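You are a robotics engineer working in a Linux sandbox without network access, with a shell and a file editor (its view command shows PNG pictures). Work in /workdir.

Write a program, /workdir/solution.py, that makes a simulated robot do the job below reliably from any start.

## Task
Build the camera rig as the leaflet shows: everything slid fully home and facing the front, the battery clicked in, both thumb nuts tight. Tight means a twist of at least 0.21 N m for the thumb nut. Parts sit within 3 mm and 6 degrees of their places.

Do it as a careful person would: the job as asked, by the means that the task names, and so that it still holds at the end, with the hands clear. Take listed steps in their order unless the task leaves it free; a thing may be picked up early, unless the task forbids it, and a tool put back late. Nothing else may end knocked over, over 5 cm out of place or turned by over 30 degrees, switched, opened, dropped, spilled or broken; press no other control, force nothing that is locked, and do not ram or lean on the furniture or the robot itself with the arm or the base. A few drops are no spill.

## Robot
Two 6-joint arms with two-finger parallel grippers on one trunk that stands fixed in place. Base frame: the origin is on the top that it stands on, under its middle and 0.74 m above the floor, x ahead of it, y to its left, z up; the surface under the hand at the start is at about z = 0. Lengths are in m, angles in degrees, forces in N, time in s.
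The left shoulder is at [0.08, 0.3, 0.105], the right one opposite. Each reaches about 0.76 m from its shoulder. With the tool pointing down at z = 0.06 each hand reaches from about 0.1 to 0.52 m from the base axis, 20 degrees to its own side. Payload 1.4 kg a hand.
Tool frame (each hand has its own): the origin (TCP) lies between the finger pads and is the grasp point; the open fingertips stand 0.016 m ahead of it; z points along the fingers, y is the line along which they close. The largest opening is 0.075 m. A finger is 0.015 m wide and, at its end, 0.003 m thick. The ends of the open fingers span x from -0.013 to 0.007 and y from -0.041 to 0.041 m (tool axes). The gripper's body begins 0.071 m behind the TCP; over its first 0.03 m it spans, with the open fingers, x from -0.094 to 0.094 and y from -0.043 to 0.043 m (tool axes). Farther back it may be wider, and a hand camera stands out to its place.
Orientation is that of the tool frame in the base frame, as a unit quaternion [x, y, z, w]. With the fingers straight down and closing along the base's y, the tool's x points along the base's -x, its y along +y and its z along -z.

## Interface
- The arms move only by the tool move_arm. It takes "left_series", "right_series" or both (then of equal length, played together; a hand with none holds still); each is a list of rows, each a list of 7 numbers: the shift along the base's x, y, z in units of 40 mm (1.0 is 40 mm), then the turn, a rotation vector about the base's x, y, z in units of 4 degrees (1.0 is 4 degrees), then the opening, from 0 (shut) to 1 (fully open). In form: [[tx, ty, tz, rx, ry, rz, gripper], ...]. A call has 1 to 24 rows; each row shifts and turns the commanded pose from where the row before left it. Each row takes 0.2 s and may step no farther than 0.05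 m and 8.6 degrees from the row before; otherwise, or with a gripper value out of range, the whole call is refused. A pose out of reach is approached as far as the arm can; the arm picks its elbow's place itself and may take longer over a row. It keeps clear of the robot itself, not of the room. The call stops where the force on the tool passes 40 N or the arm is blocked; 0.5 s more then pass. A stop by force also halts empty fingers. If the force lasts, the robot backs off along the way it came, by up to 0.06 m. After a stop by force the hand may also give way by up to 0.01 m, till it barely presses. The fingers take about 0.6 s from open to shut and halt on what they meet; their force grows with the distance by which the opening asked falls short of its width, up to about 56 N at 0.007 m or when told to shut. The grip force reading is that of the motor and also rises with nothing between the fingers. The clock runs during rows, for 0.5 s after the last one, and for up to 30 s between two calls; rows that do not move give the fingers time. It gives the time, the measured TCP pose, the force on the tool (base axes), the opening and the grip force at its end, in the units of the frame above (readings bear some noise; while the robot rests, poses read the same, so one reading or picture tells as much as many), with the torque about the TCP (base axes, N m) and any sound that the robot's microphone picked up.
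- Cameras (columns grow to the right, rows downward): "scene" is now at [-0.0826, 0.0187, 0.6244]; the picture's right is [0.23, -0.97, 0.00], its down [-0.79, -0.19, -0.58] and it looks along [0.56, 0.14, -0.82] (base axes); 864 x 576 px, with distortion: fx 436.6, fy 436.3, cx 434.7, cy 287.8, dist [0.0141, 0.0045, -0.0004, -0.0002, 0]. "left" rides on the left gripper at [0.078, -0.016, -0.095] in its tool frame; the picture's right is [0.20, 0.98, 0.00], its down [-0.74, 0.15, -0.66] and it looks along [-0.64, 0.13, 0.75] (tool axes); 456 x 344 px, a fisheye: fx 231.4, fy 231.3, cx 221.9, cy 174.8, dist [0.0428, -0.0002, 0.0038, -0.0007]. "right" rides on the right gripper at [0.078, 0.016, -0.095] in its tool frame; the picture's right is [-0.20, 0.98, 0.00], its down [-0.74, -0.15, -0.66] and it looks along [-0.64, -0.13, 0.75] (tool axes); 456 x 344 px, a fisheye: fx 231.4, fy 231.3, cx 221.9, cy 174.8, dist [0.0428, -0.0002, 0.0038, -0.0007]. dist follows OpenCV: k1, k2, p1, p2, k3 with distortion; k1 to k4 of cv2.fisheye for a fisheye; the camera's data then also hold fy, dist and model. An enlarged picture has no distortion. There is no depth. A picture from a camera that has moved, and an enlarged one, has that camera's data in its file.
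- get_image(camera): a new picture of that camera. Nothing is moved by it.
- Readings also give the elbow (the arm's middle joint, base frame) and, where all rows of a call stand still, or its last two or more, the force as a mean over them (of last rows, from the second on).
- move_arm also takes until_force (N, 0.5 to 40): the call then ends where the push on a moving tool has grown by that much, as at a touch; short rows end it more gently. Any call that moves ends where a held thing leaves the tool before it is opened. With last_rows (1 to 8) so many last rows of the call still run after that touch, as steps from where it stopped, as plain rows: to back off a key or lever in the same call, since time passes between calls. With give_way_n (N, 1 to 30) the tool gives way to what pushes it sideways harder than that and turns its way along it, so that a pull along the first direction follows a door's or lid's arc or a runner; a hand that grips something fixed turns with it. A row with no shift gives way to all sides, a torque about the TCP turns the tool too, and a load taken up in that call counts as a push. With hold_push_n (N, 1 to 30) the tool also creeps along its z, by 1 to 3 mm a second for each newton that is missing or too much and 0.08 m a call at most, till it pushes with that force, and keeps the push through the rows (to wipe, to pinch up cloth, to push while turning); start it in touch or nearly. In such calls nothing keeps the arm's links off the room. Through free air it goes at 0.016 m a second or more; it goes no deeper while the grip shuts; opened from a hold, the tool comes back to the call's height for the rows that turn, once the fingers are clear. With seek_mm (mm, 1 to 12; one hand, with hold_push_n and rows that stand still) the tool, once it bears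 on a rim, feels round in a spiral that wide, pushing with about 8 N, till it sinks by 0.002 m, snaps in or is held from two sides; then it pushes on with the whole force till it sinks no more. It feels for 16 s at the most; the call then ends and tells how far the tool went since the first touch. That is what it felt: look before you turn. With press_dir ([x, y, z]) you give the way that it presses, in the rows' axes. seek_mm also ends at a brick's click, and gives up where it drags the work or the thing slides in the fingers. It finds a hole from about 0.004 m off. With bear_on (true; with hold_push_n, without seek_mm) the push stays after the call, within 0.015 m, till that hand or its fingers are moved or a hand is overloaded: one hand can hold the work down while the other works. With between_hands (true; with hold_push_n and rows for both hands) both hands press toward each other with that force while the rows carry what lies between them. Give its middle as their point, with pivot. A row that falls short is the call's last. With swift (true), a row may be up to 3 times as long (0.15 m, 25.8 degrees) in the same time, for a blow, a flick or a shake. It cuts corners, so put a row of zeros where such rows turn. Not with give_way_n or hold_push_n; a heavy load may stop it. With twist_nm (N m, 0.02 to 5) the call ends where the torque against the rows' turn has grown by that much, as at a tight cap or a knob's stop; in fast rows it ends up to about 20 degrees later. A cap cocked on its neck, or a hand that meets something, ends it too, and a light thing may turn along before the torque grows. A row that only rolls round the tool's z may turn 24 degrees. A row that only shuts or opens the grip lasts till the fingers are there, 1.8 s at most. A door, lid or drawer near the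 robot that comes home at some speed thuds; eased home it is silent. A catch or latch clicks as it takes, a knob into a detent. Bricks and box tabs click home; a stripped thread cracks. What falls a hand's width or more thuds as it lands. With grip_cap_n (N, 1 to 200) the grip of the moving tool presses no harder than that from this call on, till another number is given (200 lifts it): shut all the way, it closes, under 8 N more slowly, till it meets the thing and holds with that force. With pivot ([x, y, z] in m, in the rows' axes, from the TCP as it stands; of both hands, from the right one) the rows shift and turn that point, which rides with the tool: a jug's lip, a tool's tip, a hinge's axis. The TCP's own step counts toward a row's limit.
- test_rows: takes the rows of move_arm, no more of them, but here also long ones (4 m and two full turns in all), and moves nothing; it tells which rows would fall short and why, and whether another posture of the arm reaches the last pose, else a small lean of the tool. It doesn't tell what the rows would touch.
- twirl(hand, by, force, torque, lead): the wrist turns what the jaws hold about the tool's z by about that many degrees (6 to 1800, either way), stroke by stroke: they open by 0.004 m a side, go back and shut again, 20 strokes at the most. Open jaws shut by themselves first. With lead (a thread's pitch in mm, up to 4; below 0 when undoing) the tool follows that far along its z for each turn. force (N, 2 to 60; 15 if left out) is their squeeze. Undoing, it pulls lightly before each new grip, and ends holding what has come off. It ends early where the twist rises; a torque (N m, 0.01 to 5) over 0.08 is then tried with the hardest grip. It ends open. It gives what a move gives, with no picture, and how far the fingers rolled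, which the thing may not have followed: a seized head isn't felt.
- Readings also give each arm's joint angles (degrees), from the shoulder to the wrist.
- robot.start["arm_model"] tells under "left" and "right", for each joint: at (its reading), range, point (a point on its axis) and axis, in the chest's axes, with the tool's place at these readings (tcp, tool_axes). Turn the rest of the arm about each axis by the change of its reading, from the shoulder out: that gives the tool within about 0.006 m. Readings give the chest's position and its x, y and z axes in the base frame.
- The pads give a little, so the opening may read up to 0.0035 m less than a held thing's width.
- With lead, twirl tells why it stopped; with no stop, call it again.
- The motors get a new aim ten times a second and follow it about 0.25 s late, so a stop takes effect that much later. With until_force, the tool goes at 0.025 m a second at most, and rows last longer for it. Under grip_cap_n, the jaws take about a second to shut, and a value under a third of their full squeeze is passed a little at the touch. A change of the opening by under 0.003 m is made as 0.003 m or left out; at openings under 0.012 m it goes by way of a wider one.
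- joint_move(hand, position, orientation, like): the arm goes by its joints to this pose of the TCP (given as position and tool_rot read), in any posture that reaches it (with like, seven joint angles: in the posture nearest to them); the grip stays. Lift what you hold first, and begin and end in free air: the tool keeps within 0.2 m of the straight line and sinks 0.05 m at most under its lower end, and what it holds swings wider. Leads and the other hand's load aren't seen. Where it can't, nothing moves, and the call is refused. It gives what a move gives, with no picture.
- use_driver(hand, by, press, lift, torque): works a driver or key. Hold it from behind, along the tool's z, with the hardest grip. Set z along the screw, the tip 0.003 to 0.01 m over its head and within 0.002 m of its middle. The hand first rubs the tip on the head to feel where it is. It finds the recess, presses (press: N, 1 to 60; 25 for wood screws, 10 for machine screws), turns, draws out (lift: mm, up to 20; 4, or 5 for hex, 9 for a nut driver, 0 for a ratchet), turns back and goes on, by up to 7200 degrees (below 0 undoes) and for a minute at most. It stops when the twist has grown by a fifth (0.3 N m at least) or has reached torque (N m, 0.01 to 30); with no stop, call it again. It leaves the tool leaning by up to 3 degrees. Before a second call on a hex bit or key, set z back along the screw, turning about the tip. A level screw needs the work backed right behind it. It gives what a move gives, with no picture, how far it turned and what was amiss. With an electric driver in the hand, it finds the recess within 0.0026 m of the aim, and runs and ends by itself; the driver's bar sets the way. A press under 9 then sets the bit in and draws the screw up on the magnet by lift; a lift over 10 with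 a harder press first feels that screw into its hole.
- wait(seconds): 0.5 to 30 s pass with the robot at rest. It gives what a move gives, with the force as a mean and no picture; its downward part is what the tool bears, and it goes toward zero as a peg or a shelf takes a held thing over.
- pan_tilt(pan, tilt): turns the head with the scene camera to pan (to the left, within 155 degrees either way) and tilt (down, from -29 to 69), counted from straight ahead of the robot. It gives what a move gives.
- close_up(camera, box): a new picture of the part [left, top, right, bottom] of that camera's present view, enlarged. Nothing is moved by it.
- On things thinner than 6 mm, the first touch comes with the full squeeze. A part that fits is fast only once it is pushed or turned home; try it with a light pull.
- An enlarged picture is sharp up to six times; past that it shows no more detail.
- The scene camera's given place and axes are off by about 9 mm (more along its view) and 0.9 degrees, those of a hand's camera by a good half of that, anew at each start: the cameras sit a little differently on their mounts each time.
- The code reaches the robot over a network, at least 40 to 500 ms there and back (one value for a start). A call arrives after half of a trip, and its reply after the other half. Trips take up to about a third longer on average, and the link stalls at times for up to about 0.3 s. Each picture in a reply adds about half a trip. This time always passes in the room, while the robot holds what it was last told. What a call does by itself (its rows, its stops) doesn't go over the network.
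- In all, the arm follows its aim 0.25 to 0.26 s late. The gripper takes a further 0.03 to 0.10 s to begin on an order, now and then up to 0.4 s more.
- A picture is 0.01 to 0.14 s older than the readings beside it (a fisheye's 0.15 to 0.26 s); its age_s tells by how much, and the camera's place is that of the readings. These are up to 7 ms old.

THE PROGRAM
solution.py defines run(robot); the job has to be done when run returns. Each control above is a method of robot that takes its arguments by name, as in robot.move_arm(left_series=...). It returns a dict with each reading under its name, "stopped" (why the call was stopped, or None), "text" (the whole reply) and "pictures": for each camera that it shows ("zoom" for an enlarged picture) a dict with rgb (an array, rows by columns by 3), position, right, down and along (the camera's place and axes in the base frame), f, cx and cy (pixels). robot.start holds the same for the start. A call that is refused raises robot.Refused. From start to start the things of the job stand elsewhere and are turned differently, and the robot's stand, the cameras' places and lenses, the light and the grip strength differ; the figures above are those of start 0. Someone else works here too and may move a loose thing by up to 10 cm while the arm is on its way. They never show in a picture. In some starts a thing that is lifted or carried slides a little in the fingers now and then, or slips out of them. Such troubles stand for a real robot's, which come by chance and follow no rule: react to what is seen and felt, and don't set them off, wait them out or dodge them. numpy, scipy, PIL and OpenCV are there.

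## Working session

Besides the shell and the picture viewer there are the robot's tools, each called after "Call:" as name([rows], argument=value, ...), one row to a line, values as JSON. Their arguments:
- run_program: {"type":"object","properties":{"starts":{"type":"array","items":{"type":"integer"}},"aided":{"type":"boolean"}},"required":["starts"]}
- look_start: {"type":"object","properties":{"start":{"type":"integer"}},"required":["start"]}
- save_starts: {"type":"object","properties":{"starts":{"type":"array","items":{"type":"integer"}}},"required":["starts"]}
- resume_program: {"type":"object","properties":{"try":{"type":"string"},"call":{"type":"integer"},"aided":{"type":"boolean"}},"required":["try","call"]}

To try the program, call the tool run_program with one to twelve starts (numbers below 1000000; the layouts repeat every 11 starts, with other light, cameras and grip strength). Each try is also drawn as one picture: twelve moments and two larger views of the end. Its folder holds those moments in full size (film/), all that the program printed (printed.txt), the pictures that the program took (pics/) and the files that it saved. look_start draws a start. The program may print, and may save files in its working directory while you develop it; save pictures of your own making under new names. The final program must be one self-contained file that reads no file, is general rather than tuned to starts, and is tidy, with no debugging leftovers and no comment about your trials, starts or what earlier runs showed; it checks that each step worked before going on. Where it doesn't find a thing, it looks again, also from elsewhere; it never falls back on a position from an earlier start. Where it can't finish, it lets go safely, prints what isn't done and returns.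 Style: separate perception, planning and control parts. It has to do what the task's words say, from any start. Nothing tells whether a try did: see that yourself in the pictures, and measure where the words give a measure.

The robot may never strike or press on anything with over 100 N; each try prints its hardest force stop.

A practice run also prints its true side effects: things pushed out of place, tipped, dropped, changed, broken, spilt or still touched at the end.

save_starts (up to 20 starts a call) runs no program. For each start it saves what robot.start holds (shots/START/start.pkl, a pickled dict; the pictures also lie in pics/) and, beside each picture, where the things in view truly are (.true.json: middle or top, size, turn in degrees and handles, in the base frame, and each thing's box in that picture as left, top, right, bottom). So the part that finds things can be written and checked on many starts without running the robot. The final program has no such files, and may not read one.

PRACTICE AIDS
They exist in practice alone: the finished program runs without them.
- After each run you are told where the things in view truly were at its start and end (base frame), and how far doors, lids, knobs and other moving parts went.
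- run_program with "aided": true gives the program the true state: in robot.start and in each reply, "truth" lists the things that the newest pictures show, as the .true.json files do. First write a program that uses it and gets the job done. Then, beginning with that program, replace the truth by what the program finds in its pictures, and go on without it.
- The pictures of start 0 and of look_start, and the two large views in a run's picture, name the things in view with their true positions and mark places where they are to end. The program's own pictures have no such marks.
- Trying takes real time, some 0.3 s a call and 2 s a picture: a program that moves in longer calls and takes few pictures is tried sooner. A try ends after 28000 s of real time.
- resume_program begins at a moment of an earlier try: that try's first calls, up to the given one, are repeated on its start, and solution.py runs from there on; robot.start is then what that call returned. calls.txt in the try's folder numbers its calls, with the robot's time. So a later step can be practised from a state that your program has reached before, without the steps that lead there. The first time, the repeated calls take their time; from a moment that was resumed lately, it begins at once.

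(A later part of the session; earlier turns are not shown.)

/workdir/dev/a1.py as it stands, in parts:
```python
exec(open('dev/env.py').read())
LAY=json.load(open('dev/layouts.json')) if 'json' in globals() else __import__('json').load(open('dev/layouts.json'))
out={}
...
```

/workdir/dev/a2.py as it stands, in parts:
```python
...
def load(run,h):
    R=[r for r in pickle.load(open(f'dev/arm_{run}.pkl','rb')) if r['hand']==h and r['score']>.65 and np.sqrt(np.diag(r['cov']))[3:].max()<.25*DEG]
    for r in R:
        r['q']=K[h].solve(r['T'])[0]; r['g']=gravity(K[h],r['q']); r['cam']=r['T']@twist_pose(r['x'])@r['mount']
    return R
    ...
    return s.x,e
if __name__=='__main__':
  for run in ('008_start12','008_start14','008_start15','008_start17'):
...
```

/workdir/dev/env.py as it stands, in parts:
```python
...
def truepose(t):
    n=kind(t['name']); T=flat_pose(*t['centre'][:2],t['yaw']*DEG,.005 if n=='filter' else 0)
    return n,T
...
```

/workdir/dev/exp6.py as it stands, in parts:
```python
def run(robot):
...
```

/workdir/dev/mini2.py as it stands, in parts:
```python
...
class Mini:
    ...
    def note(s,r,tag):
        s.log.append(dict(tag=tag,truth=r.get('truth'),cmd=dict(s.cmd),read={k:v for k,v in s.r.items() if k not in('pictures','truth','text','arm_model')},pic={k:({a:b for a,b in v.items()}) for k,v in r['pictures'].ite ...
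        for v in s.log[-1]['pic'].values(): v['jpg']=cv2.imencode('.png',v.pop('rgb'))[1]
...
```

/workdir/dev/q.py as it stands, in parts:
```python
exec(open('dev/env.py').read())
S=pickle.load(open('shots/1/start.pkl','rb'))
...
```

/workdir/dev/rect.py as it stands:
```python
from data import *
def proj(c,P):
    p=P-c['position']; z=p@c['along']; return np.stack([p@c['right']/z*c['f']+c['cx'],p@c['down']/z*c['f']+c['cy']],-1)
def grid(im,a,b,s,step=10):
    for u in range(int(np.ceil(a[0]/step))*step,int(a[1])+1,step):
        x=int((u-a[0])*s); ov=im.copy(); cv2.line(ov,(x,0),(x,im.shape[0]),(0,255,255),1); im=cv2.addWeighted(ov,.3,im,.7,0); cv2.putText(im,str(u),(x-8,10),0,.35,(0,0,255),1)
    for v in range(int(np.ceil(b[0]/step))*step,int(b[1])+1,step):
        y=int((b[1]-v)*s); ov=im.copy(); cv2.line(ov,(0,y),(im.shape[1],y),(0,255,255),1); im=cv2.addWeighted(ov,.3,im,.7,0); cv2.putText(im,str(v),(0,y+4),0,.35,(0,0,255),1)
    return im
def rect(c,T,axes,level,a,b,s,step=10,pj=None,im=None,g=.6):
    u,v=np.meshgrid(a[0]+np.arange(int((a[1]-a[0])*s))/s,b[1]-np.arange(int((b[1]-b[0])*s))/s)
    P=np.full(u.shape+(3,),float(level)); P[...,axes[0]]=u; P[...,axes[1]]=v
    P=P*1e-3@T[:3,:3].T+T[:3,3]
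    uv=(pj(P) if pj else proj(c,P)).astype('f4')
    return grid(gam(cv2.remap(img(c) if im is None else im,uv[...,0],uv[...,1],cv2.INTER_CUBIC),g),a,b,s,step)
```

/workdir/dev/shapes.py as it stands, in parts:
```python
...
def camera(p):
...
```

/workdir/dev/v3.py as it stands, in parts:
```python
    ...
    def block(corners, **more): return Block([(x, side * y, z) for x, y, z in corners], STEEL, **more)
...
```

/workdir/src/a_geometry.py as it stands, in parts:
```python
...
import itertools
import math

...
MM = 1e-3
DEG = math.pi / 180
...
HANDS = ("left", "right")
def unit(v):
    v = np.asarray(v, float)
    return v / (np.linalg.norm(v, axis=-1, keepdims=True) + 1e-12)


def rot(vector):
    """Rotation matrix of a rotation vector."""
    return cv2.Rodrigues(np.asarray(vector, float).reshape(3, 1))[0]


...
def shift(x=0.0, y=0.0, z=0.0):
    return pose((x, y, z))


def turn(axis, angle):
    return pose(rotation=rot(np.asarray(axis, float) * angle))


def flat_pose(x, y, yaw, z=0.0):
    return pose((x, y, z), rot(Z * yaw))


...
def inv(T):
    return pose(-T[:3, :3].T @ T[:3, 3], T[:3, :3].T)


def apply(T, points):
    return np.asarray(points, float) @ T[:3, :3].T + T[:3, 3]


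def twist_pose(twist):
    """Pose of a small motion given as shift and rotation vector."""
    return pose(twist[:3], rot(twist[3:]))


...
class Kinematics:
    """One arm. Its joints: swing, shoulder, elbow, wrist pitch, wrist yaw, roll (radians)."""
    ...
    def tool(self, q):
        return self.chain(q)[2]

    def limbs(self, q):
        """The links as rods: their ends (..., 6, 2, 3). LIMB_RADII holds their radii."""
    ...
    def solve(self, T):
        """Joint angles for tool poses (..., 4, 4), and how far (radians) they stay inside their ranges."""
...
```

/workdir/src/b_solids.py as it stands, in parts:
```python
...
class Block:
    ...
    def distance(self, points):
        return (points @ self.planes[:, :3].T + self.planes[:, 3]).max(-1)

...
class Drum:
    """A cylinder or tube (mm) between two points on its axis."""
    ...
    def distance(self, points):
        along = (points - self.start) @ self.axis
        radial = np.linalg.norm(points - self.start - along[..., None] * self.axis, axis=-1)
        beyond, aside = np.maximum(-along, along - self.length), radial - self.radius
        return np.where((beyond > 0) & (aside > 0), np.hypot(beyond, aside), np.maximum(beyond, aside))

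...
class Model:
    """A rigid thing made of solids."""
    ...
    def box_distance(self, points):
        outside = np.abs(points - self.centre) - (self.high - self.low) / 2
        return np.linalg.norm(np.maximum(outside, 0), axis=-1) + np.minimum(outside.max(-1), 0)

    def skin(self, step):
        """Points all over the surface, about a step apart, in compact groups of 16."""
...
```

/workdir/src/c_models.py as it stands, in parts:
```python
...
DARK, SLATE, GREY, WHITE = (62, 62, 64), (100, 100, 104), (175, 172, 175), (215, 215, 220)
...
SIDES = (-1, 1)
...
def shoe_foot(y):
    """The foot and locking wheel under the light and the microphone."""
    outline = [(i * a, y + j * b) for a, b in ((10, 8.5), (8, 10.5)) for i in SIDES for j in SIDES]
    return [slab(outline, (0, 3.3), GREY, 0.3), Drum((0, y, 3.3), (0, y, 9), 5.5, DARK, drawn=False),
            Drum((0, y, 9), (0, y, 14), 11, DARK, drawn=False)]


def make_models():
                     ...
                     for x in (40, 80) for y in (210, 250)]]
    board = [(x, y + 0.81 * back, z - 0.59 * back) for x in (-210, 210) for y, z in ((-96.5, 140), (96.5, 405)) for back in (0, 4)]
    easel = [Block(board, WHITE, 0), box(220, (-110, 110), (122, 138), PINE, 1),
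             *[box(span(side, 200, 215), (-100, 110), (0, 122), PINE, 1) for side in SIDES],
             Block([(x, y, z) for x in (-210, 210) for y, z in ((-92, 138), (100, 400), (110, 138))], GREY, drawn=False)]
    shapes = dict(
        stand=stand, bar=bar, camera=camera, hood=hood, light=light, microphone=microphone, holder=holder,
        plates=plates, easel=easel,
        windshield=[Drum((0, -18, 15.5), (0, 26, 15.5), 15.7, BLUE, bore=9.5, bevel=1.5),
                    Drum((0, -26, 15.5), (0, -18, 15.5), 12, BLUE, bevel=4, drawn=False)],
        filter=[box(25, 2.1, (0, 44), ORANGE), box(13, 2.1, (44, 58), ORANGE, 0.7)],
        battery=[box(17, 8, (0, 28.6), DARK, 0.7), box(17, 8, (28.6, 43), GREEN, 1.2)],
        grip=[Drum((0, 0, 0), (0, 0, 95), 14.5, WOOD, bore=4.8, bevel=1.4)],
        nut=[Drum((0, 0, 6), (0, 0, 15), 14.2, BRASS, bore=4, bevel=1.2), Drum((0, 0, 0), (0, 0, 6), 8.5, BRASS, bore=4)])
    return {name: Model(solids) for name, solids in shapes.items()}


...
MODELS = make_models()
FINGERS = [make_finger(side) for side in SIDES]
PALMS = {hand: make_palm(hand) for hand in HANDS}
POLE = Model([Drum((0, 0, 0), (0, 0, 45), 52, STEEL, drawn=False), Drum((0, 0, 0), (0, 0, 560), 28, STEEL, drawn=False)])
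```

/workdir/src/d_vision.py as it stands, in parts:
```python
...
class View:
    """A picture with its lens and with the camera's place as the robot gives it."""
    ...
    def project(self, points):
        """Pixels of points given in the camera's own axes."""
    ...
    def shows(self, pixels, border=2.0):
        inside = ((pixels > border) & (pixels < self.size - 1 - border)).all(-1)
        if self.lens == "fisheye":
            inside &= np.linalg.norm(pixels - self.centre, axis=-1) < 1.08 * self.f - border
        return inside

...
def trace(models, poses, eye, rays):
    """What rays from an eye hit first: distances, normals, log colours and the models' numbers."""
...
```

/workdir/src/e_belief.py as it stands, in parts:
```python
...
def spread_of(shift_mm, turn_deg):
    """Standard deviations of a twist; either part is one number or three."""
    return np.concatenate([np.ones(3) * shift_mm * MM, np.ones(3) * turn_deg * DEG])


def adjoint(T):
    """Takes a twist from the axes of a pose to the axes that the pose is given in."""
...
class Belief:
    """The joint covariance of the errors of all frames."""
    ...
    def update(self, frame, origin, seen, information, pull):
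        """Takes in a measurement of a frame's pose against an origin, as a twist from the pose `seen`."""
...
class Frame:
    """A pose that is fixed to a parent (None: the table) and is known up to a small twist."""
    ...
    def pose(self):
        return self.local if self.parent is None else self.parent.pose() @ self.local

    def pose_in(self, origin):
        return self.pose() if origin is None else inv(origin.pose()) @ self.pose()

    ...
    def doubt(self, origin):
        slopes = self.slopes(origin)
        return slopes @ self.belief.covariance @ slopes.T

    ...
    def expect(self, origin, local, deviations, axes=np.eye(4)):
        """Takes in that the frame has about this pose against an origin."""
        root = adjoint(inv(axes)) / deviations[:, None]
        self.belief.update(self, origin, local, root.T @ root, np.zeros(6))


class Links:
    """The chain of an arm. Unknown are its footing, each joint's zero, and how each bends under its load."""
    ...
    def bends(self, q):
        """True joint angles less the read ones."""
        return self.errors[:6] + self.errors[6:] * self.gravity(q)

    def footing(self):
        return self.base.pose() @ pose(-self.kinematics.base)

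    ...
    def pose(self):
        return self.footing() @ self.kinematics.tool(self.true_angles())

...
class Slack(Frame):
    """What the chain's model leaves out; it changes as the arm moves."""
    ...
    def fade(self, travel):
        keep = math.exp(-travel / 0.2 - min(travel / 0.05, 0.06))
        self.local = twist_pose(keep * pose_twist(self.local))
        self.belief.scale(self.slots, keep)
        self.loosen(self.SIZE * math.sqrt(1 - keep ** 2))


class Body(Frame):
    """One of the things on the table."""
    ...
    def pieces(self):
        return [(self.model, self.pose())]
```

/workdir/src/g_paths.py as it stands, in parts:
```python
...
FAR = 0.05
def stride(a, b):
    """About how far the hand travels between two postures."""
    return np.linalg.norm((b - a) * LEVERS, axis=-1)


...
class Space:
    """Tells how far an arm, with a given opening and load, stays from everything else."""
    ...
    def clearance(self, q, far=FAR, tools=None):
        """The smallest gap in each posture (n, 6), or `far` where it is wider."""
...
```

```bash
cd /workdir; cat > src/f_world.py <<'E'


# =====================================================================================
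# Perception: the arms, the cameras and the things, kept up to date by looking
# =====================================================================================

WIDEST = 0.075


def tool_reading(reply, hand):
    return pose(reply[hand + "_position"], Rotation.from_quat(reply[hand + "_tool_rot"]).as_matrix())


class Camera(Frame):
    """A camera on its mount; `wide` is a full picture of it, which tells its lens."""

    def __init__(self, belief, name, parent, local, deviations, wide):
        super().__init__(belief, parent, local, deviations)
        self.name, self.wide = name, wide

    def pixels(self, points):
        return self.wide.project(apply(inv(self.pose()), points))

    def sees(self, point, border=10):
        return apply(inv(self.pose()), point)[2] > 0.03 and bool(self.wide.shows(self.pixels(point), border))

    def window(self, centre, radius):
        """The box in the full picture round a ball, or None if that takes about the whole picture."""
        size = self.wide.size
        pixels = self.pixels(centre + radius * np.vstack([self.pose()[:3, :2].T, -self.pose()[:3, :2].T]))
        shape = size / size[1] if self.name == "scene" else np.ones(2)
        half = max((np.ptp(pixels, axis=0) / shape).max(), size[1] / 7) * shape / 2
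        if half[1] > 0.42 * size[1]:
            return None
        middle = np.clip((pixels.min(0) + pixels.max(0)) / 2, half + 1, size - half - 1)
        return [int(round(v)) for v in (*(middle - half), *(middle + half))]


class Arm:
    """What is known of one arm."""

    def __init__(self, belief, hand, start):
        self.hand, self.kinematics = hand, Kinematics(hand, start["arm_model"][hand])
        reading = tool_reading(start, hand)
        self.q, self.width, self.load = self.kinematics.solve(reading)[0], start[hand + "_gripper_width"], None
        self.links = Links(belief, self.kinematics, self.q)
        self.tool = Slack(belief, self.links)
        self.tool.expect(None, reading, spread_of(4, 90))
        wide = View(start["pictures"][hand], hand)
        self.camera = Camera(belief, hand, self.tool, inv(reading) @ wide.given, spread_of(np.array([4, 4, 7]), 0.35), wide)

    def read(self, reply):
        q = self.kinematics.solve(tool_reading(reply, self.hand))[0]
        self.tool.fade(stride(self.q, q))
        self.links.read(q)
        self.q, self.width = q, reply[self.hand + "_gripper_width"]

    def true_tool(self, q):
        """Where the tool truly is at these readings."""
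        return self.links.footing() @ self.kinematics.tool(q + self.links.bends(q)) @ self.tool.local

    def posture_for(self, T, rough=False):
        """The readings at which the tool truly has this pose, and their room to the joints' ends."""
        q, room = self.kinematics.solve(inv(self.links.footing()) @ T @ inv(self.tool.local))
        q = q - (self.links.errors[:6] if rough else self.links.bends(q))
        return q, np.minimum(room, np.minimum(q - self.kinematics.low, self.kinematics.high - q).min(-1))

    def fingers(self):
        return [(finger, shift(y=side * self.width / 2)) for side, finger in zip(SIDES, FINGERS)]

    def pieces(self):
        """Fingers, palm and links in the tool's axes."""
        rods = [Drum(a / MM, b / MM, radius / MM, WHITE, drawn=False)
                for (a, b), radius in zip(self.kinematics.limbs(self.q), Kinematics.LIMB_RADII)]
        links = Model(rods), inv(self.kinematics.tool(self.q))
        return self.fingers() + [(PALMS[self.hand], np.eye(4)), links]


class Sighting:
    """How well a frame's models fit one picture, and what that tells of its pose."""

    def __init__(self, world, view, camera, frame, pieces, leeway=None):
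        self.frame, self.camera, self.seen = frame, camera, frame.pose_in(camera)
        belief, eye = world.belief, camera.pose()
        corners = np.vstack([apply(local, model.corners) for model, local in pieces])
        centre, radius = corners.mean(0), np.linalg.norm(np.ptp(corners, axis=0)) / 2
        root = adjoint(pose(centre)) * spread_of(0.3, 0.3 * MM / radius / DEG)
        self.floor = root @ root.T
        slopes = frame.slopes(camera)
        prior = slopes @ belief.covariance @ slopes.T + self.floor + (0 if leeway is None else leeway)
        follow = belief.covariance @ slopes.T @ np.linalg.inv(prior)
        stray = 2.5 * math.sqrt(np.trace(prior[:3, :3]))
        others = [(other.pose(), other.slopes(None) @ follow, parts)
                  for other, parts in world.in_line(camera, frame, apply(frame.pose(), centre), radius + stray)]
        eye_follows = camera.slopes(None) @ follow

        def place(x):
            moved = eye @ twist_pose(eye_follows @ x)
            own = moved @ self.seen @ twist_pose(x)
            poses = [own @ local for _, local in pieces]
            for T, follows, parts in others:
                T = T @ twist_pose(follows @ x)
                poses += [T @ local for _, local in parts]
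            return [moved], poses

        models = [model for model, _ in pieces + [part for *_, parts in others for part in parts]]
        fit = Fit([view], models, range(len(pieces)), place, prior).run(searches=1 + (stray > 3 * MM) + (stray > 0.02))
        self.fit, self.score, self.length = fit, fit.score, sum(fit.length.values())
        self.good = self.score > 0.5 and self.length > min(0.03, 1.5 * radius)
        sharpness = np.linalg.inv(fit.covariance)
        self.information, self.pull = sharpness - fit.prior, sharpness @ fit.x

    def believe(self):
        blur = np.linalg.inv(np.eye(6) + self.information @ self.floor)
        self.frame.belief.update(self.frame, self.camera, self.seen, blur @ self.information, blur @ self.pull)


class World:
    """Everything on the table."""

    def __init__(self, robot):
        self.robot, self.belief, self.bodies, self.wall = robot, Belief(), [], None
        self.arms = [Arm(self.belief, hand, robot.start) for hand in HANDS]
        wide = View(robot.start["pictures"]["scene"], "scene")
        self.neck = Frame(self.belief, None, wide.given, spread_of(0.3, 0.04))
        self.scene = Camera(self.belief, "scene", self.neck, np.eye(4), spread_of(np.array([6, 6, 12]), 0.7), wide)
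        self.plates = Body(self.belief, "plates", np.eye(4), spread_of(0.3, 0.03))

    def add(self, kind, T, deviations):
        self.bodies.append(Body(self.belief, kind, T, deviations))
        return self.bodies[-1]

    def of_kind(self, kind):
        return [body for body in self.bodies if body.kind == kind]

    def read(self, reply):
        for arm in self.arms:
            arm.read(reply)

    def obstacles(self, arm, without=()):
        """Models and poses of all that an arm has to keep off."""
        found = [(POLE, np.eye(4))] + [(body.model, body.pose()) for body in self.bodies
                                       if body not in without and body is not arm.load]
        other = next(other for other in self.arms if other is not arm)
        return found + [(model, other.tool.pose() @ local) for model, local in other.pieces()]

    def in_line(self, camera, frame, centre, radius):
        """The frames, with their pieces, that a camera sees before or behind a ball."""
        eye = camera.pose()[:3, 3]

        def cone(point, size):
            return unit(point - eye), math.asin(min(1.0, size / np.linalg.norm(point - eye)))

        axis, angle = cone(centre, radius)
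        groups = [(body, body.pieces()) for body in self.bodies] + [(self.plates, [(POLE, np.eye(4))])] * (camera is not self.scene)
        groups += [(arm.tool, arm.fingers() if camera is arm.camera else arm.pieces()) for arm in self.arms]
        for other, pieces in groups:
            cones = [cone(apply(other.pose() @ local, model.centre), model.radius) for model, local in pieces]
            near = [piece for piece, (way, width) in zip(pieces, cones)
                    if width > 1.5 or math.acos(np.clip(way @ axis, -1, 1)) < angle + width]
            if near and other is not frame:
                yield other, near

    def turn_head(self, pan, tilt):
        self.read(self.robot.pan_tilt(pan=float(np.clip(pan, -150, 150)), tilt=float(np.clip(tilt, -25, 68))))
        self.scene.wide = self.picture(self.scene)
        self.neck.place(None, self.scene.wide.given, spread_of(0.3, 0.04))
        return self.scene.wide

    def face(self, point):
        way = point - self.scene.pose()[:3, 3]
        return self.turn_head(math.atan2(point[1], point[0]) / DEG, math.atan2(-way[2], math.hypot(*way[:2])) / DEG)

    def picture(self, camera, centre=None, radius=None):
        """A new picture: the full one, or a ball enlarged."""
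        if camera is self.scene and centre is not None and not camera.sees(centre, 70):
            self.face(centre)
        window = None if centre is None else camera.window(centre, radius)
        if window is None:
            return View(self.robot.get_image(camera=camera.name)["pictures"][camera.name], camera.name)
        return View(self.robot.close_up(camera=camera.name, box=window)["pictures"]["zoom"], camera.name)

    def observe(self, view, camera, body, leeway=None):
        sighting = Sighting(self, view, camera, body, body.pieces(), leeway)
        if sighting.good:
            if leeway is not None:
                self.belief.covariance[body.slots, body.slots] += leeway
            sighting.believe()
        return sighting

    def look(self, camera, bodies, centre=None, radius=None):
        """Takes one picture and refines these bodies by it, one after the other."""
        view = self.picture(camera, centre, radius)
        return {body: self.observe(view, camera, body) for body in bodies}

    def look_at(self, camera, body, along=()):
        stray = 2.5 * math.sqrt(np.linalg.eigvalsh(body.doubt(camera)[:3, :3])[-1])
        return self.look(camera, [body, *along], body.centre(), body.model.radius + stray + 3 * MM)[body]

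    def find_mount(self, arm):
        """Learns where a hand's camera sits from the open fingers that it shows."""
        view = self.picture(arm.camera, apply(arm.tool.pose(), [-0.005, 0, 0]), 0.058)
        sighting = Sighting(self, view, arm.camera, arm.tool, arm.fingers())
        if sighting.good:
            sighting.believe()
        return sighting.good
E
sed -i 's/return \[(self.model, self.pose())\]/return [(self.model, np.eye(4))]/' src/e_belief.py
cat > src/h_grasps.py <<'E'


# =====================================================================================
# Planning: grasps, and the way from where a thing lies to where it belongs
# =====================================================================================

class Pinch(NamedTuple):
    """Two opposite spots of a thing (mm): their middle, their line and distance, and how far the tips pass them."""
    centre: tuple
    axis: np.ndarray
    width: float
    cost: float = 0.0
    over: float = 7.0


def spins(axis, centre, count):
    centre = pose(np.array(centre) * MM)
    return np.array([centre @ turn(axis, 2 * math.pi * i / count) @ inv(centre) for i in range(count)])


class Handling:
    """How one kind of thing is taken: its mass, the squeeze that it gets, its symmetries and all its grasps."""

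    def __init__(self, kind, mass, squeeze, pinches, symmetries=np.eye(4)[None]):
        self.kind, self.mass, self.squeeze, self.symmetries, self.all_pinches = kind, mass, squeeze, symmetries, pinches
        self.tools = None

    def prepare(self):
        if self.tools is not None:
            return self
        model, found = MODELS[self.kind], []
        hand = np.vstack([palm.skin(14 * MM) for palm in PALMS.values()]).reshape(-1, 3)
        for pinch in self.all_pinches:
            closed, opened = finger_points(pinch.width * MM + 3 * MM), finger_points(self.opening(pinch))
            opened = np.vstack([opened - back * Z for back in (0, 0.01, 0.025)])
            first = unit(np.cross(pinch.axis, Z if abs(pinch.axis[2]) < 0.9 else X))
            for angle, side in itertools.product(range(0, 360, 10), SIDES):
                y, z = side * pinch.axis, rot(pinch.axis * angle * DEG) @ first
                T = pose(np.array(pinch.centre) * MM, np.column_stack([np.cross(y, z), y, z])) @ pose(-self.contact(pinch))
                if all(model.distance(apply(T, points)).min() > gap * MM for points, gap in ((closed, 0.7), (opened, 2), (hand, 6))):
                    found.append((T, pinch))
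        self.tools, self.pinches = np.array([T for T, _ in found]), [pinch for _, pinch in found]
        self.costs = np.array([pinch.cost for pinch in self.pinches])
        self.variants = self.symmetries[None] @ self.tools[:, None]
        return self

    @staticmethod
    def contact(pinch):
        """The middle of the pinch in the tool's axes."""
        return np.array([1.75 - 0.45 * pinch.over, 0, 16 - pinch.over]) * MM

    @staticmethod
    def opening(pinch):
        return min(WIDEST, (pinch.width + 24) * MM)


def finger_points(opening):
    return np.vstack([finger.skin(3 * MM).reshape(-1, 3) + side * opening / 2 * Y for side, finger in zip(SIDES, FINGERS)])


HANDLINGS = {handling.kind: handling for handling in (
    Handling("camera", 0.2, 56, [Pinch((0, -15, 39.5), X, 44.2, over=5), Pinch((0, -29, 39.5), X, 40, 0.6, 6),
                                 *[Pinch((side * 35, 16, 58), Y, 40, 1.0) for side in SIDES]]),
    Handling("battery", 0.03, 40, [Pinch((0, 0, 37), X, 34, over=3.5), Pinch((0, 0, 36), Y, 16, 0.5, 4),
                                   Pinch((0, 0, 21), X, 34, 0.3, 4)], spins(Z, (0, 0, 0), 2)),
    Handling("hood", 0.03, 40, [Pinch((0, 0, 25), X, 56), Pinch((0, 0, 38), X, 56, 0.4), Pinch((0, 0, 12), X, 56, 0.4),
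                                Pinch((0, 0, 25), Z, 50, 0.2),
                                *[Pinch((side * 26, 0, 38), Y, 30, 1.0, 4) for side in SIDES]], spins(Y, (0, 0, 25), 2)),
    Handling("grip", 0.05, 56, [Pinch((0, 0, z), X, 29, cost, 9) for z, cost in ((48, 0), (65, 0.1), (82, 0.3))],
             spins(Z, (0, 0, 0), 24)),
    Handling("bar", 0.15, 56, [Pinch((0, 11, 7), Y, 32, over=4), *[Pinch((side * 45, -16, 7), X, 31, 0.3, 4) for side in SIDES]]),
    Handling("nut", 0.03, 40, [Pinch((0, 0, 10.5), X, 28.4, over=4.5)], spins(Z, (0, 0, 0), 24)),
    Handling("light", 0.06, 56, [Pinch((0, 0, 45), X, 58, 0.2), Pinch((0, 0, 30), X, 58), Pinch((0, 4.3, 52), Y, 18.3, 1.0)]),
    Handling("microphone", 0.05, 56, [Pinch((0, 6.4, 34), X, 27, over=6), Pinch((0, -15, 34), X, 18.2, 0.4, 6),
                                      Pinch((0, 27, 34), X, 20.4, 0.6, 6)]),
    Handling("filter", 0.01, 30, [Pinch((0, 0, 52), X, 26, over=4), Pinch((0, 0, 52), Y, 4.2, 0.2, 4),
                                  Pinch((0, 0, 34), X, 50, 0.5, 4)], spins(Z, (0, 0, 0), 2)),
    Handling("windshield", 0.005, 10, [Pinch((0, -6, 15.5), X, 31.4, over=8)], spins(Y, (0, 0, 15.5), 24)))}


class Joint(NamedTuple):
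    """Where a thing belongs on its host (mm), the way that it goes in, and how far from there it first meets it."""
    name: str
    kind: str
    host: str
    seat: tuple
    way: np.ndarray
    travel: float
    shoe: bool = False

    def at(self, short, above=0.0):
        """The thing's pose on its host when it is so far (m) short of its seat."""
        return pose(np.array(self.seat) * MM - short * self.way + above * Z)

    def entry(self, gap):
        travel = self.travel * MM
        return self.at(travel, gap) if self.shoe else self.at(travel + gap)


JOINTS = (
    Joint("camera", "camera", "stand", (0, -11, 40), Y, 46, shoe=True),
    Joint("battery", "battery", "camera", (27.8, 16, 42), -Z, 27.5),
    Joint("hood", "hood", "camera", (0, -37, 14.5), Y, 16.5),
    Joint("left grip", "grip", "stand", (-105, 5, 40), -Z, 124),
    Joint("right grip", "grip", "stand", (105, 5, 40), -Z, 124),
    Joint("top bar", "bar", "stand", (0, -6, 135), -Z, 29),
    Joint("left nut", "nut", "stand", (-105, 5, 147), -Z, 17),
    Joint("right nut", "nut", "stand", (105, 5, 147), -Z, 17),
    Joint("light", "light", "bar", (-45, 10.1, 12), Y, 25, shoe=True),
    Joint("microphone", "microphone", "bar", (45, 6.0, 12), Y, 25, shoe=True),
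    Joint("filter", "filter", "light", (0, -7.2, 20.3), -Z, 39),
    Joint("windshield", "windshield", "microphone", (0, -28, 18.5), Y, 40))


def rest(kind, rotation=None):
    """A thing's pose on the table at the origin, with its middle above that."""
    model, T = MODELS[kind], pose(rotation=rotation)
    corners = apply(T, model.corners)
    lowest = min([apply(T, block.corners)[:, 2].min() for block in model.blocks]
                 + [apply(T, [drum.start, drum.end])[:, 2].min() - drum.radius * np.linalg.norm(np.cross(T[2, :3], drum.axis))
                    for drum in model.drums])
    return shift(*(-(corners.min(0) + corners.max(0))[:2] / 2), -lowest) @ T


def comfort(room):
    """The cost of a posture by its room to the joints' ends."""
    return np.where(room > 2.5 * DEG, np.maximum(0, 1 - room / (14 * DEG)) ** 2 * 2, np.inf)


def crowding(gap):
    return 2 * max(0.0, 1 - gap / (10 * MM)) ** 2 if gap > 1.5 * MM else np.inf


class Sites:
    """The costs of all grasps of a thing, for one arm, at some places. They are checked for room only on demand."""

    def __init__(self, world, arm, body, paths, best_way, on_table):
        """paths (places, steps, 4, 4) are poses that the thing passes; it is let go or taken at the last one."""
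        self.world, self.arm, self.body, self.paths = world, arm, body, paths
        self.handling = handling = HANDLINGS[body.kind].prepare()
        self.costs = np.full((len(paths),) + handling.variants.shape[:2], np.inf, np.float32)
        self.checked = np.zeros(self.costs.shape, bool)
        low = np.vstack([finger_points(0.05)[::7], PALMS[arm.hand].corners])
        for i, path in enumerate(paths):
            tools = path[-1] @ handling.variants
            fit = np.nonzero((tools[..., 2, :3] @ low.T).min(-1) + tools[..., 2, 3] > 0 if on_table else tools[..., 3, 3])
            tools = path[[0, -1], None] @ handling.variants[fit]
            room = arm.posture_for(tools, rough=True)[1].min(0)
            aside = np.arccos(np.clip(tools[-1, :, :3, 2] @ best_way, -1, 1))
            self.costs[i][fit] = comfort(room) + handling.costs[fit[0]] + aside ** 2 * (0.6 if on_table else 1.5)
        self.best = self.costs.min(2)

    def check(self, place, grasp):
        """Makes the cost of the cheapest variant a true one; tells whether it already was."""
        index = place, grasp, self.costs[place, grasp].argmin()
        if self.checked[index]:
            return True
        pinch, tools = self.handling.pinches[grasp], self.paths[place] @ self.handling.variants[index[1:]]
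        obstacles = self.world.obstacles(self.arm, [self.body])
        backing = np.array([tools[-1] @ shift(z=-back) for back in (0, 0.015, 0.03)])
        gap = FAR
        for poses, opening in ((backing, pinch.width * MM + 12 * MM), (tools, pinch.width * MM)):
            q, room = self.arm.posture_for(poses)
            space = Space(self.arm, obstacles, self.world.wall, opening)
            gap = min(gap, space.clearance(q, 12 * MM).min()) if gap > 0 and room.min() > DEG else 0.0
        self.costs[index] += crowding(gap)
        self.checked[index], self.best[place, grasp] = True, self.costs[place, grasp].min()
        return False

    def variant(self, place, grasp):
        return self.handling.symmetries[self.costs[place, grasp].argmin()]


class Leg(NamedTuple):
    """One carry: the arm, the grasp, the symmetry that it is taken by, and the thing's pose when it is put down."""
    arm: Arm
    grasp: int
    symmetry: np.ndarray
    goal: np.ndarray
    final: bool


def lifted(T):
    return np.array([shift(z=0.03) @ T, T])


def seat_sites(world, arm, body, joint, host):
    steps = [joint.entry(0.015)] + [joint.at(short) for short in np.linspace(joint.travel * MM, 0, 2 + int(joint.travel / 25))]
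    return Sites(world, arm, body, (host.pose() @ np.array(steps))[None], host.pose()[:3, :3] @ joint.way, False)


def free_spots(world, body):
    """Some places on the table, among the things, where there is room to put one down."""
    known = ConvexHull(world.on_table).equations
    grid = np.array([(x, y, 0.02) for x in np.arange(-0.2, 0.7, 0.03) for y in np.arange(-0.8, 0.8, 0.03)])
    grid = grid[(grid[:, :2] @ known[:, :2].T + known[:, 2]).max(1) < 0]
    near = [other for other in world.bodies + [world.plates] if other is not body]
    gaps = np.min([other.model.box_distance(apply(inv(other.pose()), grid)) for other in near[:-1]]
                  + [np.linalg.norm(grid, axis=1) - 0.06], axis=0) - body.model.radius
    reaches = np.array([np.linalg.norm(grid - arm.kinematics.base, axis=1) for arm in world.arms])
    spots = []
    for stretch in (*np.abs(reaches - 0.3), np.abs(reaches.max(0) - 0.3)):
        worth = np.where((gaps > 0.012) & (reaches.min(0) > 0.17), np.minimum(gaps, 0.07) - 0.4 * stretch, -np.inf)
        for _ in range(3):
            if np.isfinite(worth.max()):
                spots.append(grid[worth.argmax()])
                worth[np.linalg.norm(grid - spots[-1], axis=1) < 0.08] = -np.inf
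    return np.unique(np.array(spots).reshape(-1, 3), axis=0)


def plan_leg(world, body, joint, host, barred=()):
    """The first carry of the cheapest way to the seat, by way of up to two places on the table."""
    handling, regrasp = HANDLINGS[body.kind].prepare(), 2.0
    picks = [Sites(world, arm, body, lifted(body.pose())[None], -Z, True) for arm in world.arms]
    seats = [seat_sites(world, arm, body, joint, host) for arm in world.arms]
    for arm, grasp in barred:
        picks[world.arms.index(arm)].best[0, grasp] = np.inf
    stages = []

    def cheapest(stops):
        onward = [np.array([sites.best[0] for sites in seats])]
        middle = np.array([sites.best for sites in stages])
        resting = []
        for _ in range(stops):
            resting.append(middle + onward[-1][:, None])
            onward.append((middle + resting[-1].min((0, 2))[:, None]).min(1) + regrasp)
        totals = np.array([sites.best[0] for sites in picks]) + np.array(onward)
        left, arm, grasp = np.unravel_index(totals.argmin(), totals.shape)
        chain = [(picks[arm], 0, grasp)]
        for level in reversed(range(left)):
            place = (middle[arm, :, grasp] + resting[level].min((0, 2))).argmin()
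            chain.append((stages[arm], place, grasp))
            arm, grasp = np.unravel_index(resting[level][:, place].argmin(), resting[level][:, place].shape)
            chain.append((stages[arm], place, grasp))
        return totals.min(), chain + [(seats[arm], 0, grasp)]

    def search(stops):
        for _ in range(1500):
            cost, chain = cheapest(stops)
            if not np.isfinite(cost) or all([sites.check(place, grasp) for sites, place, grasp in chain]):
                return cost, chain
        return np.inf, None

    cost, chain = search(0)
    if cost > regrasp + min(sites.best.min() for sites in picks) + min(sites.best.min() for sites in seats):
        yaws = np.arange(24 if len(handling.symmetries) < 3 or body.kind == "windshield" else 1) * 15 * DEG
        paths = [lifted(flat_pose(x, y, yaw) @ rest(body.kind)) for x, y, _ in free_spots(world, body) for yaw in yaws]
        if paths:
            stages += [Sites(world, arm, body, np.array(paths), -Z, True) for arm in world.arms]
            cost, chain = min((cost, chain), search(2), key=lambda found: found[0])
    if not np.isfinite(cost):
        return None
    (pick, _, grasp), (goal, place, _) = chain[:2]
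    world.note = cost, [(s.arm.hand[0], handling.pinches[g].centre, int(np.arccos(-(s.paths[p, -1] @ s.variant(p, g) @ handling.tools[g])[2, 2]) / DEG), round(float(s.best[p, g]), 1)) for s, p, g in chain]
    return Leg(pick.arm, grasp, pick.variant(0, grasp), goal.paths[place, -1] @ goal.variant(place, grasp), len(chain) == 2)
E
sed -i 's/^import math$/import math\nfrom typing import NamedTuple/' src/a_geometry.py
cat > dev/p1.py <<'E'
exec(open('dev/env.py').read())
LAY=json.load(open('dev/layouts.json')) if 'json' in dir() else __import__('json').load(open('dev/layouts.json'))
class Fake:
    def __init__(s,k): s.start=pickle.load(open(f'shots/{k}/start.pkl','rb'))
def mkworld(k):
    w=World(Fake(k))
    for t in LAY[str(k)]:
        n,T=truepose(t)
        if t['tilt']: T=T@rest(n,rot(-X*90*DEG))
        w.add(n,T,spread_of(1,1))
        if n=='easel': w.wall=np.r_[-T[:3,1],T[:3,1]@T[:3,3]+.2]
    w.on_table=np.array([b.pose()[:2,3] for b in w.bodies]+[a.kinematics.base[:2] for a in w.arms])
    for a in w.arms:
        a.q=np.array([-a.kinematics.sign*125,-25,100,75,0,0])*DEG; a.links.q=a.q
    return w
if __name__=='__main__':
  t0=time.time()
  for h in HANDLINGS.values(): h.prepare(); print(h.kind,len(h.tools),end='; ')
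  print(time.time()-t0)
  for k in map(int,sys.argv[1:]):
    w=mkworld(k); print('layout',k)
    for j in JOINTS:
        host=w.of_kind(j.host)[0]; body=next(b for b in w.of_kind(j.kind) if not b.fitted)
        for hop in range(3):
            t0=time.time(); leg=plan_leg(w,body,j,host)
            if leg is None: print('  ',j.name,'NONE',round(time.time()-t0,1)); break
            if hop==0: print('  ',j.name,round(float(w.note[0]),1),' '.join(f'{a}{c}{t}°:{x}'.replace(' ','') for a,c,t,x in w.note[1]),f'{time.time()-t0:.1f}s')
            if leg.final: break
            body.local=leg.goal
        body.place(host,j.at(0),spread_of(1,1)); body.fitted=True
E
python3 dev/p1.py 0 3
```

```text
camera 118; battery 216; hood 432; grip 190; bar 96; nut 72; light 154; microphone 149; filter 162; windshield 72; 6.469408750534058
layout 0
   camera 5.3 l(35,16,58)20°:1.1 l(35,16,58)20°:1.1 l(0,-15,39.5)50°:0.5 l(0,-15,39.5)50°:0.7 0.2s
   battery 1.5 l(0,0,37)30°:0.2 l(0,0,37)30°:1.4 0.1s
   hood NONE 0.1
   left grip 1.3 l(0,0,48)40°:0.3 l(0,0,48)40°:1.0 0.1s
   right grip 1.1 r(0,0,48)40°:0.3 r(0,0,48)40°:0.8 0.6s
   top bar NONE 2.3
   left nut 3.0 l(0,0,10.5)30°:1.2 l(0,0,10.5)30°:1.8 0.8s
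   right nut 1.7 r(0,0,10.5)20°:0.5 r(0,0,10.5)20°:1.2 1.7s
   light 3.3 r(0,0,30)10°:0.0 r(0,0,30)10°:0.0 l(0,0,30)50°:0.5 l(0,0,30)50°:0.8 0.2s
   microphone 3.2 l(0,6.4,34)0°:0.0 l(0,6.4,34)0°:0.0 l(0,6.4,34)50°:0.5 l(0,6.4,34)50°:0.7 0.8s
   filter 2.7 r(0,0,52)50°:0.7 r(0,0,52)50°:2.0 0.1s
   windshield 2.5 l(0,-6,15.5)40°:1.1 l(0,-6,15.5)42°:1.4 0.9s
layout 3
   camera 1.4 l(0,-15,39.5)40°:0.3 l(0,-15,39.5)40°:1.1 0.0s
   battery 1.5 l(0,0,37)30°:0.2 l(0,0,37)30°:1.4 0.1s
   hood 6.2 l(-26,0,38)50°:1.5 l(-26,0,38)50°:1.5 l(0,0,25)50°:0.5 l(0,0,25)50°:0.8 0.4s
   left grip NONE 0.0
   right grip 0.9 r(0,0,65)30°:0.3 r(0,0,65)30°:0.6 0.1s
   top bar NONE 0.5
   left nut 3.3 l(0,0,10.5)40°:1.5 l(0,0,10.5)40°:1.9 0.6s
   right nut 2.2 l(0,0,10.5)30°:0.7 l(0,0,10.5)30°:1.5 1.9s
   light 1.5 l(0,0,30)50°:0.8 l(0,0,30)50°:0.8 0.0s
   microphone 3.2 l(0,6.4,34)0°:0.0 l(0,6.4,34)0°:0.0 l(0,6.4,34)50°:0.5 l(0,6.4,34)50°:0.7 0.4s
   filter 3.3 r(0,0,52)60°:0.9 r(0,0,52)60°:2.4 0.1s
   windshield 2.5 l(0,-6,15.5)40°:1.1 l(0,-6,15.5)42°:1.4 0.9s
```

```bash
cd /workdir; sed -i 's/Pinch((0, 11, 7), Y, 32, over=4), \*\[Pinch((side \* 45, -16, 7), X, 31, 0.3, 4)/Pinch((0, 11, 7.5), Y, 32, over=1.5), *[Pinch((side * 45, -16, 7.5), X, 31, 0.3, 1.5)/' src/h_grasps.py
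cat > dev/p2.py <<'E'
__name__='x'; exec(open('dev/p1.py').read())
def why(k,kind,i=0):
    w=mkworld(k); b=w.of_kind(kind)[i]; H=HANDLINGS[kind].prepare(); arm=w.arms[0 if k!=8 else 1]
    T=b.pose()@H.variants; q,room=arm.posture_for(T); q2,room2=arm.posture_for(shift(z=.03)@T)
    idx=np.argwhere(room>0); print(k,kind,'r',np.linalg.norm(b.pose()[:2,3]-arm.kinematics.base[:2]),len(idx))
    out=[]
    for g,s in idx:
        p=H.pinches[g]; obs=w.obstacles(arm,[b])
        c0=Space(arm,[],None,p.width*MM+.012).clearance(q[g,s][None])[0]
        if c0<-.003: continue
        cs=[Space(arm,[o],None,p.width*MM+.012).clearance(q[g,s][None])[0] for o in obs]; j=int(np.argmin(cs))
        name=next((n for n,m in MODELS.items() if m is obs[j][0]),'?')
        cw=Space(arm,[],w.wall,p.width*MM+.012).clearance(q[g,s][None])[0]
        out.append((min(cs[j],cw),f'  {p.centre} tilt {np.arccos(-T[g,s,2,2])/DEG:.0f} room {room[g,s]/DEG:.1f} {room2[g,s]/DEG:.1f} table {c0*1e3:.0f} {name} {cs[j]*1e3:.0f} wall {cw*1e3:.0f} q {(q[g,s]/DEG).round()}'))
    for _,s in sorted(out,reverse=True)[:5]: print(s)
why(0,'hood'); why(3,'grip')
E
python3 dev/p2.py;  python3 dev/p1.py 0 1 2 3 4 5 6 7 8 9 10 | grep -E "layout|NONE|bar"
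```

```text
0 hood r 0.6396882053000509 94
  (0, 0, 38) tilt 40 room 8.7 3.1 table 1 camera -3 wall 1 q [-16.  65.  35.  39.   1.  -1.]
  (0, 0, 12) tilt 40 room 8.7 3.1 table 1 camera -3 wall 1 q [-16.  65.  35.  39.   1.  -1.]
  (0, 0, 25) tilt 40 room 7.0 -1.3 table 14 easel -4 wall 14 q [-16.  66.  30.  43.   1.  -1.]
  (0, 0, 25) tilt 40 room 7.0 -1.3 table 14 easel -4 wall 14 q [-16.  66.  30.  43.   1.  -1.]
  (0, 0, 38) tilt 40 room 4.4 -3.2 table 27 easel -5 wall 27 q [-16.  68.  24.  48.   1.  -1.]
3 grip r 0.75919035821064 80
camera 118; battery 216; hood 432; grip 190; bar 100; nut 72; light 154; microphone 149; filter 162; windshield 72; 6.350301742553711
layout 0
   hood NONE 0.1
   top bar 1.6 r(0,11,7.5)30°:1.1 r(0,11,7.5)30°:0.5 0.0s
layout 1
   battery NONE 0.3
   top bar 4.3 l(0,11,7.5)0°:0.3 l(0,11,7.5)0°:0.3 l(-45,-16,7.5)20°:1.1 l(-45,-16,7.5)20°:0.6 1.0s
   filter NONE 0.3
layout 2
   battery NONE 0.3
   top bar 2.0 l(45,-16,7.5)20°:1.1 l(45,-16,7.5)20°:0.9 0.1s
layout 3
   left grip NONE 0.0
   top bar 4.7 l(0,11,7.5)0°:0.3 l(0,11,7.5)0°:0.3 l(45,-16,7.5)30°:1.4 l(45,-16,7.5)30°:0.7 0.7s
layout 4
   battery NONE 0.3
   top bar 2.3 l(0,11,7.5)40°:1.4 l(0,11,7.5)40°:0.9 0.0s
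layout 5
   top bar 4.2 l(0,11,7.5)0°:0.3 l(0,11,7.5)0°:0.3 l(-45,-16,7.5)20°:1.1 l(-45,-16,7.5)20°:0.5 2.9s
layout 6
   battery NONE 0.3
   top bar 1.6 l(45,-16,7.5)20°:1.1 l(45,-16,7.5)20°:0.5 0.0s
   filter NONE 0.4
layout 7
   camera NONE 0.1
   battery NONE 0.2
   top bar 4.7 l(0,11,7.5)0°:0.3 l(0,11,7.5)0°:0.3 l(45,-16,7.5)30°:1.4 l(45,-16,7.5)30°:0.7 0.4s
   left nut NONE 2.4
   filter NONE 0.3
layout 8
   top bar 1.7 r(0,11,7.5)20°:0.7 r(0,11,7.5)20°:1.1 0.1s
   light NONE 0.0
layout 9
   hood NONE 0.0
   top bar 1.6 l(45,-16,7.5)20°:1.1 l(45,-16,7.5)20°:0.5 0.0s
layout 10
   camera NONE 0.0
   top bar 2.1 l(-45,-16,7.5)30°:1.4 l(-45,-16,7.5)30°:0.7 0.1s
```

```bash
cd /workdir; cat > dev/p2.py <<'E'
__name__='x'; exec(open('dev/p1.py').read())
def upto(k,name):
    w=mkworld(k)
    for j in JOINTS:
        host=w.of_kind(j.host)[0]; body=next(b for b in w.of_kind(j.kind) if not b.fitted)
        if j.name==name: return w,body,j,host
        body.place(host,j.at(0),spread_of(1,1)); body.fitted=True
def report(w,b,P,tag,n=3):
    H=HANDLINGS[b.kind].prepare(); out=[]
    for arm in w.arms:
        T=P@H.variants; q,room=arm.posture_for(T); obs=w.obstacles(arm,[b])
        idx=np.argwhere(room>-3*DEG); idx=idx[np.random.permutation(len(idx))[:150]]
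        for g,s in idx:
            p=H.pinches[g]; op=p.width*MM+.012
            c0=Space(arm,[],None,op).clearance(q[g,s][None])[0]
            if c0<-.006: continue
            cs=[Space(arm,[o],None,op).clearance(q[g,s][None])[0] for o in obs]; j=int(np.argmin(cs))
            name=next((n for n,m in MODELS.items() if m is obs[j][0]),'?')
            cw=Space(arm,[],w.wall,op).clearance(q[g,s][None])[0]
            out.append((min(cs[j],cw,room[g,s]/DEG*MM),f'    {tag} {arm.hand[0]} r={np.linalg.norm(P[:2,3]-arm.kinematics.base[:2]):.2f} {p.centre} tilt {np.arccos(-T[g,s,2,2])/DEG:.0f} room {room[g,s]/DEG:.1f} table {c0*1e3:.0f} {name} {cs[j]*1e3:.0f} wall {cw*1e3:.0f} q {(q[g,s]/DEG).round()}'))
    for _,s in sorted(set(out),reverse=True)[:n]: print(s)
    if not out: print('    ',tag,'nothing')
def count(S):
    n=0
    for s in S:
        for g in np.argsort(s.best[0]):
            while np.isfinite(s.best[0,g]) and not s.check(0,g): pass
        n+=np.isfinite(s.best).sum()
    return n
for a in sys.argv[1:]:
    k,name=a.split(':'); w,b,j,host=upto(int(k),name)
    np_=count([Sites(w,arm,b,lifted(b.pose())[None],-Z,True) for arm in w.arms]); ns=count([seat_sites(w,arm,b,j,host) for arm in w.arms])
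    print(a,'picks',np_,'seats',ns,'spots',len(free_spots(w,b)))
    if not np_: report(w,b,b.pose(),'pick')
    if not ns: report(w,b,host.pose()@j.at(0),'seat'); report(w,b,host.pose()@j.entry(.015),'entry')
E
python3 dev/p2.py 0:hood 1:battery 1:filter 2:battery "3:left grip" 4:battery 6:battery 6:filter 7:camera 7:battery "7:left nut" 7:filter 8:light 9:hood 10:camera
```

```text
0:hood picks 0 seats 51 spots 4
    pick l r=0.64 (0, 0, 38) tilt 40 room 8.7 table 1 easel -1 wall 1 q [-16.  65.  35.  39.   1.  -1.]
    pick l r=0.64 (0, 0, 12) tilt 40 room 8.7 table 1 easel -1 wall 1 q [-16.  65.  35.  39.   1.  -1.]
    pick l r=0.64 (0, 0, 38) tilt 60 room 26.1 table 2 easel -4 wall 2 q [-16.  46.  78.  -5.   1.  -1.]
1:battery picks 0 seats 18 spots 6
    pick l r=0.21 (0, 0, 37) tilt 30 room 25.5 table 2 ? 2 wall 2 q [ -9. -21. 149.  22.  -4.   6.]
    pick l r=0.21 (0, 0, 37) tilt 30 room 25.5 table 2 ? 2 wall 2 q [ -9. -21. 149.  22.  -4.   6.]
    pick l r=0.21 (0, 0, 21) tilt 30 room 22.9 table 1 ? 1 wall 1 q [ -8. -25. 151.  24.  -4.   7.]
1:filter picks 14 seats 0 spots 8
    seat l r=0.40 (0, 0, 52) tilt 30 room 16.1 table 50 light 6 wall 50 q [-25.  14.  66.  72.  12. -23.]
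    seat r r=0.58 (0, 0, 52) tilt 60 room 9.3 table 50 light 5 wall 50 q [ 40.  44.  36.  51.  43. -31.]
    seat l r=0.40 (0, 0, 52) tilt 50 room 4.4 table 50 light 5 wall 50 q [  3.  22.  76.  84. -50. -88.]
    entry l r=0.40 (0, 0, 34) tilt 80 room 45.0 table 50 light 41 wall 50 q [-36. -20. 126.  -3.  37.  -8.]
    entry l r=0.40 (0, 0, 34) tilt 80 room 45.0 table 50 light 41 wall 50 q [-36. -20. 126.  -3.  37.  -8.]
    entry l r=0.40 (0, 0, 34) tilt 70 room 40.1 table 50 light 41 wall 50 q [-34. -16. 113.  17.  33. -14.]
2:battery picks 6 seats 18 spots 5
3:left grip picks 0 seats 36 spots 5
    pick l r=0.76 (0, 0, 82) tilt 80 room 6.8 table -5 ? -5 wall -5 q [  2.  75.  30.  -6. -15.   3.]
    pick l r=0.76 (0, 0, 82) tilt 80 room 6.8 table -5 ? -5 wall -5 q [  2.  75.  30.  -6. -15.   3.]
    pick l r=0.76 (0, 0, 82) tilt 80 room 8.9 table -5 ? -5 wall -5 q [-2. 72. 35. -9.  4. -1.]
4:battery picks 14 seats 24 spots 5
6:battery picks 18 seats 22 spots 6
6:filter picks 80 seats 0 spots 9
    seat l r=0.39 (0, 0, 52) tilt 40 room 8.7 table 50 light 7 wall 50 q [-38.  15.  80.  79.  39. 100.]
    seat l r=0.39 (0, 0, 52) tilt 30 room 14.3 table 50 light 6 wall 50 q [-12.  14.  66.  74. -16.  30.]
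    seat l r=0.39 (0, 0, 52) tilt 50 room 9.4 table 50 light 5 wall 50 q [-31.  16.  70.  79.  48. -69.]
    entry l r=0.39 (0, 0, 34) tilt 80 room 41.3 table 50 light 41 wall 50 q [  3. -19. 124.  -1. -47.  11.]
    entry l r=0.39 (0, 0, 34) tilt 80 room 41.3 table 50 light 41 wall 50 q [  3. -19. 124.  -1. -47.  11.]
    entry l r=0.39 (0, 0, 34) tilt 70 room 39.3 table 50 light 41 wall 50 q [  0. -14. 111.  20. -42.  19.]
7:camera picks 0 seats 5 spots 5
    pick l r=0.59 (0, -15, 39.5) tilt 40 room 15.3 table 31 grip -0 wall 31 q [  6.  52.  51.  46. -28.  39.]
    pick l r=0.59 (-35, 16, 58) tilt 50 room -1.9 table 44 stand 5 wall 44 q [ -8.  72.  13.  61.  40. -44.]
    pick l r=0.59 (0, -29, 39.5) tilt 50 room 23.9 table 28 grip -3 wall 28 q [  9.  43.  73.  26. -36.  38.]
7:battery picks 16 seats 14 spots 5
7:left nut picks 16 seats 10 spots 8
7:filter picks 78 seats 0 spots 8
    seat l r=0.53 (0, 0, 52) tilt 60 room 6.3 table 50 light 5 wall 50 q [-31.  46.  29.  72.  54. -52.]
    seat l r=0.53 (0, 0, 52) tilt 50 room 1.8 table 50 microphone 4 wall 50 q [-34.  41.  48.  71.  47. 116.]
    seat l r=0.53 (0, 0, 34) tilt 100 room 21.0 table 50 light 2 wall 50 q [ -2.  24. 117. -67. -49. -12.]
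    entry l r=0.53 (0, 0, 34) tilt 90 room 36.4 table 50 light 42 wall 50 q [ -3.  14. 104. -29. -49.  -0.]
    entry l r=0.53 (0, 0, 34) tilt 100 room 32.7 table 50 light 40 wall 50 q [ -2.  18. 112. -55. -49. -12.]
    entry l r=0.53 (0, 0, 34) tilt 100 room 32.7 table 50 light 40 wall 50 q [ -2.  18. 112. -55. -49. -12.]
8:light picks 0 seats 18 spots 8
     pick nothing
9:hood picks 0 seats 44 spots 5
    pick l r=0.66 (0, 0, 38) tilt 50 room -1.2 table 25 grip -13 wall 25 q [ -6.  75.  13.  49.  30. -29.]
    pick l r=0.66 (0, 0, 12) tilt 50 room -1.2 table 25 grip -13 wall 25 q [ -6.  75.  13.  49.  30. -29.]
    pick l r=0.66 (0, 0, 25) tilt 50 room 1.6 table 13 grip -14 wall 13 q [ -6.  75.  17.  45.  30. -29.]
10:camera picks 0 seats 7 spots 2
    pick l r=0.57 (-35, 16, 58) tilt 60 room -0.3 table 21 hood 15 wall 21 q [  0.  73.  13.  80. -59.  74.]
```

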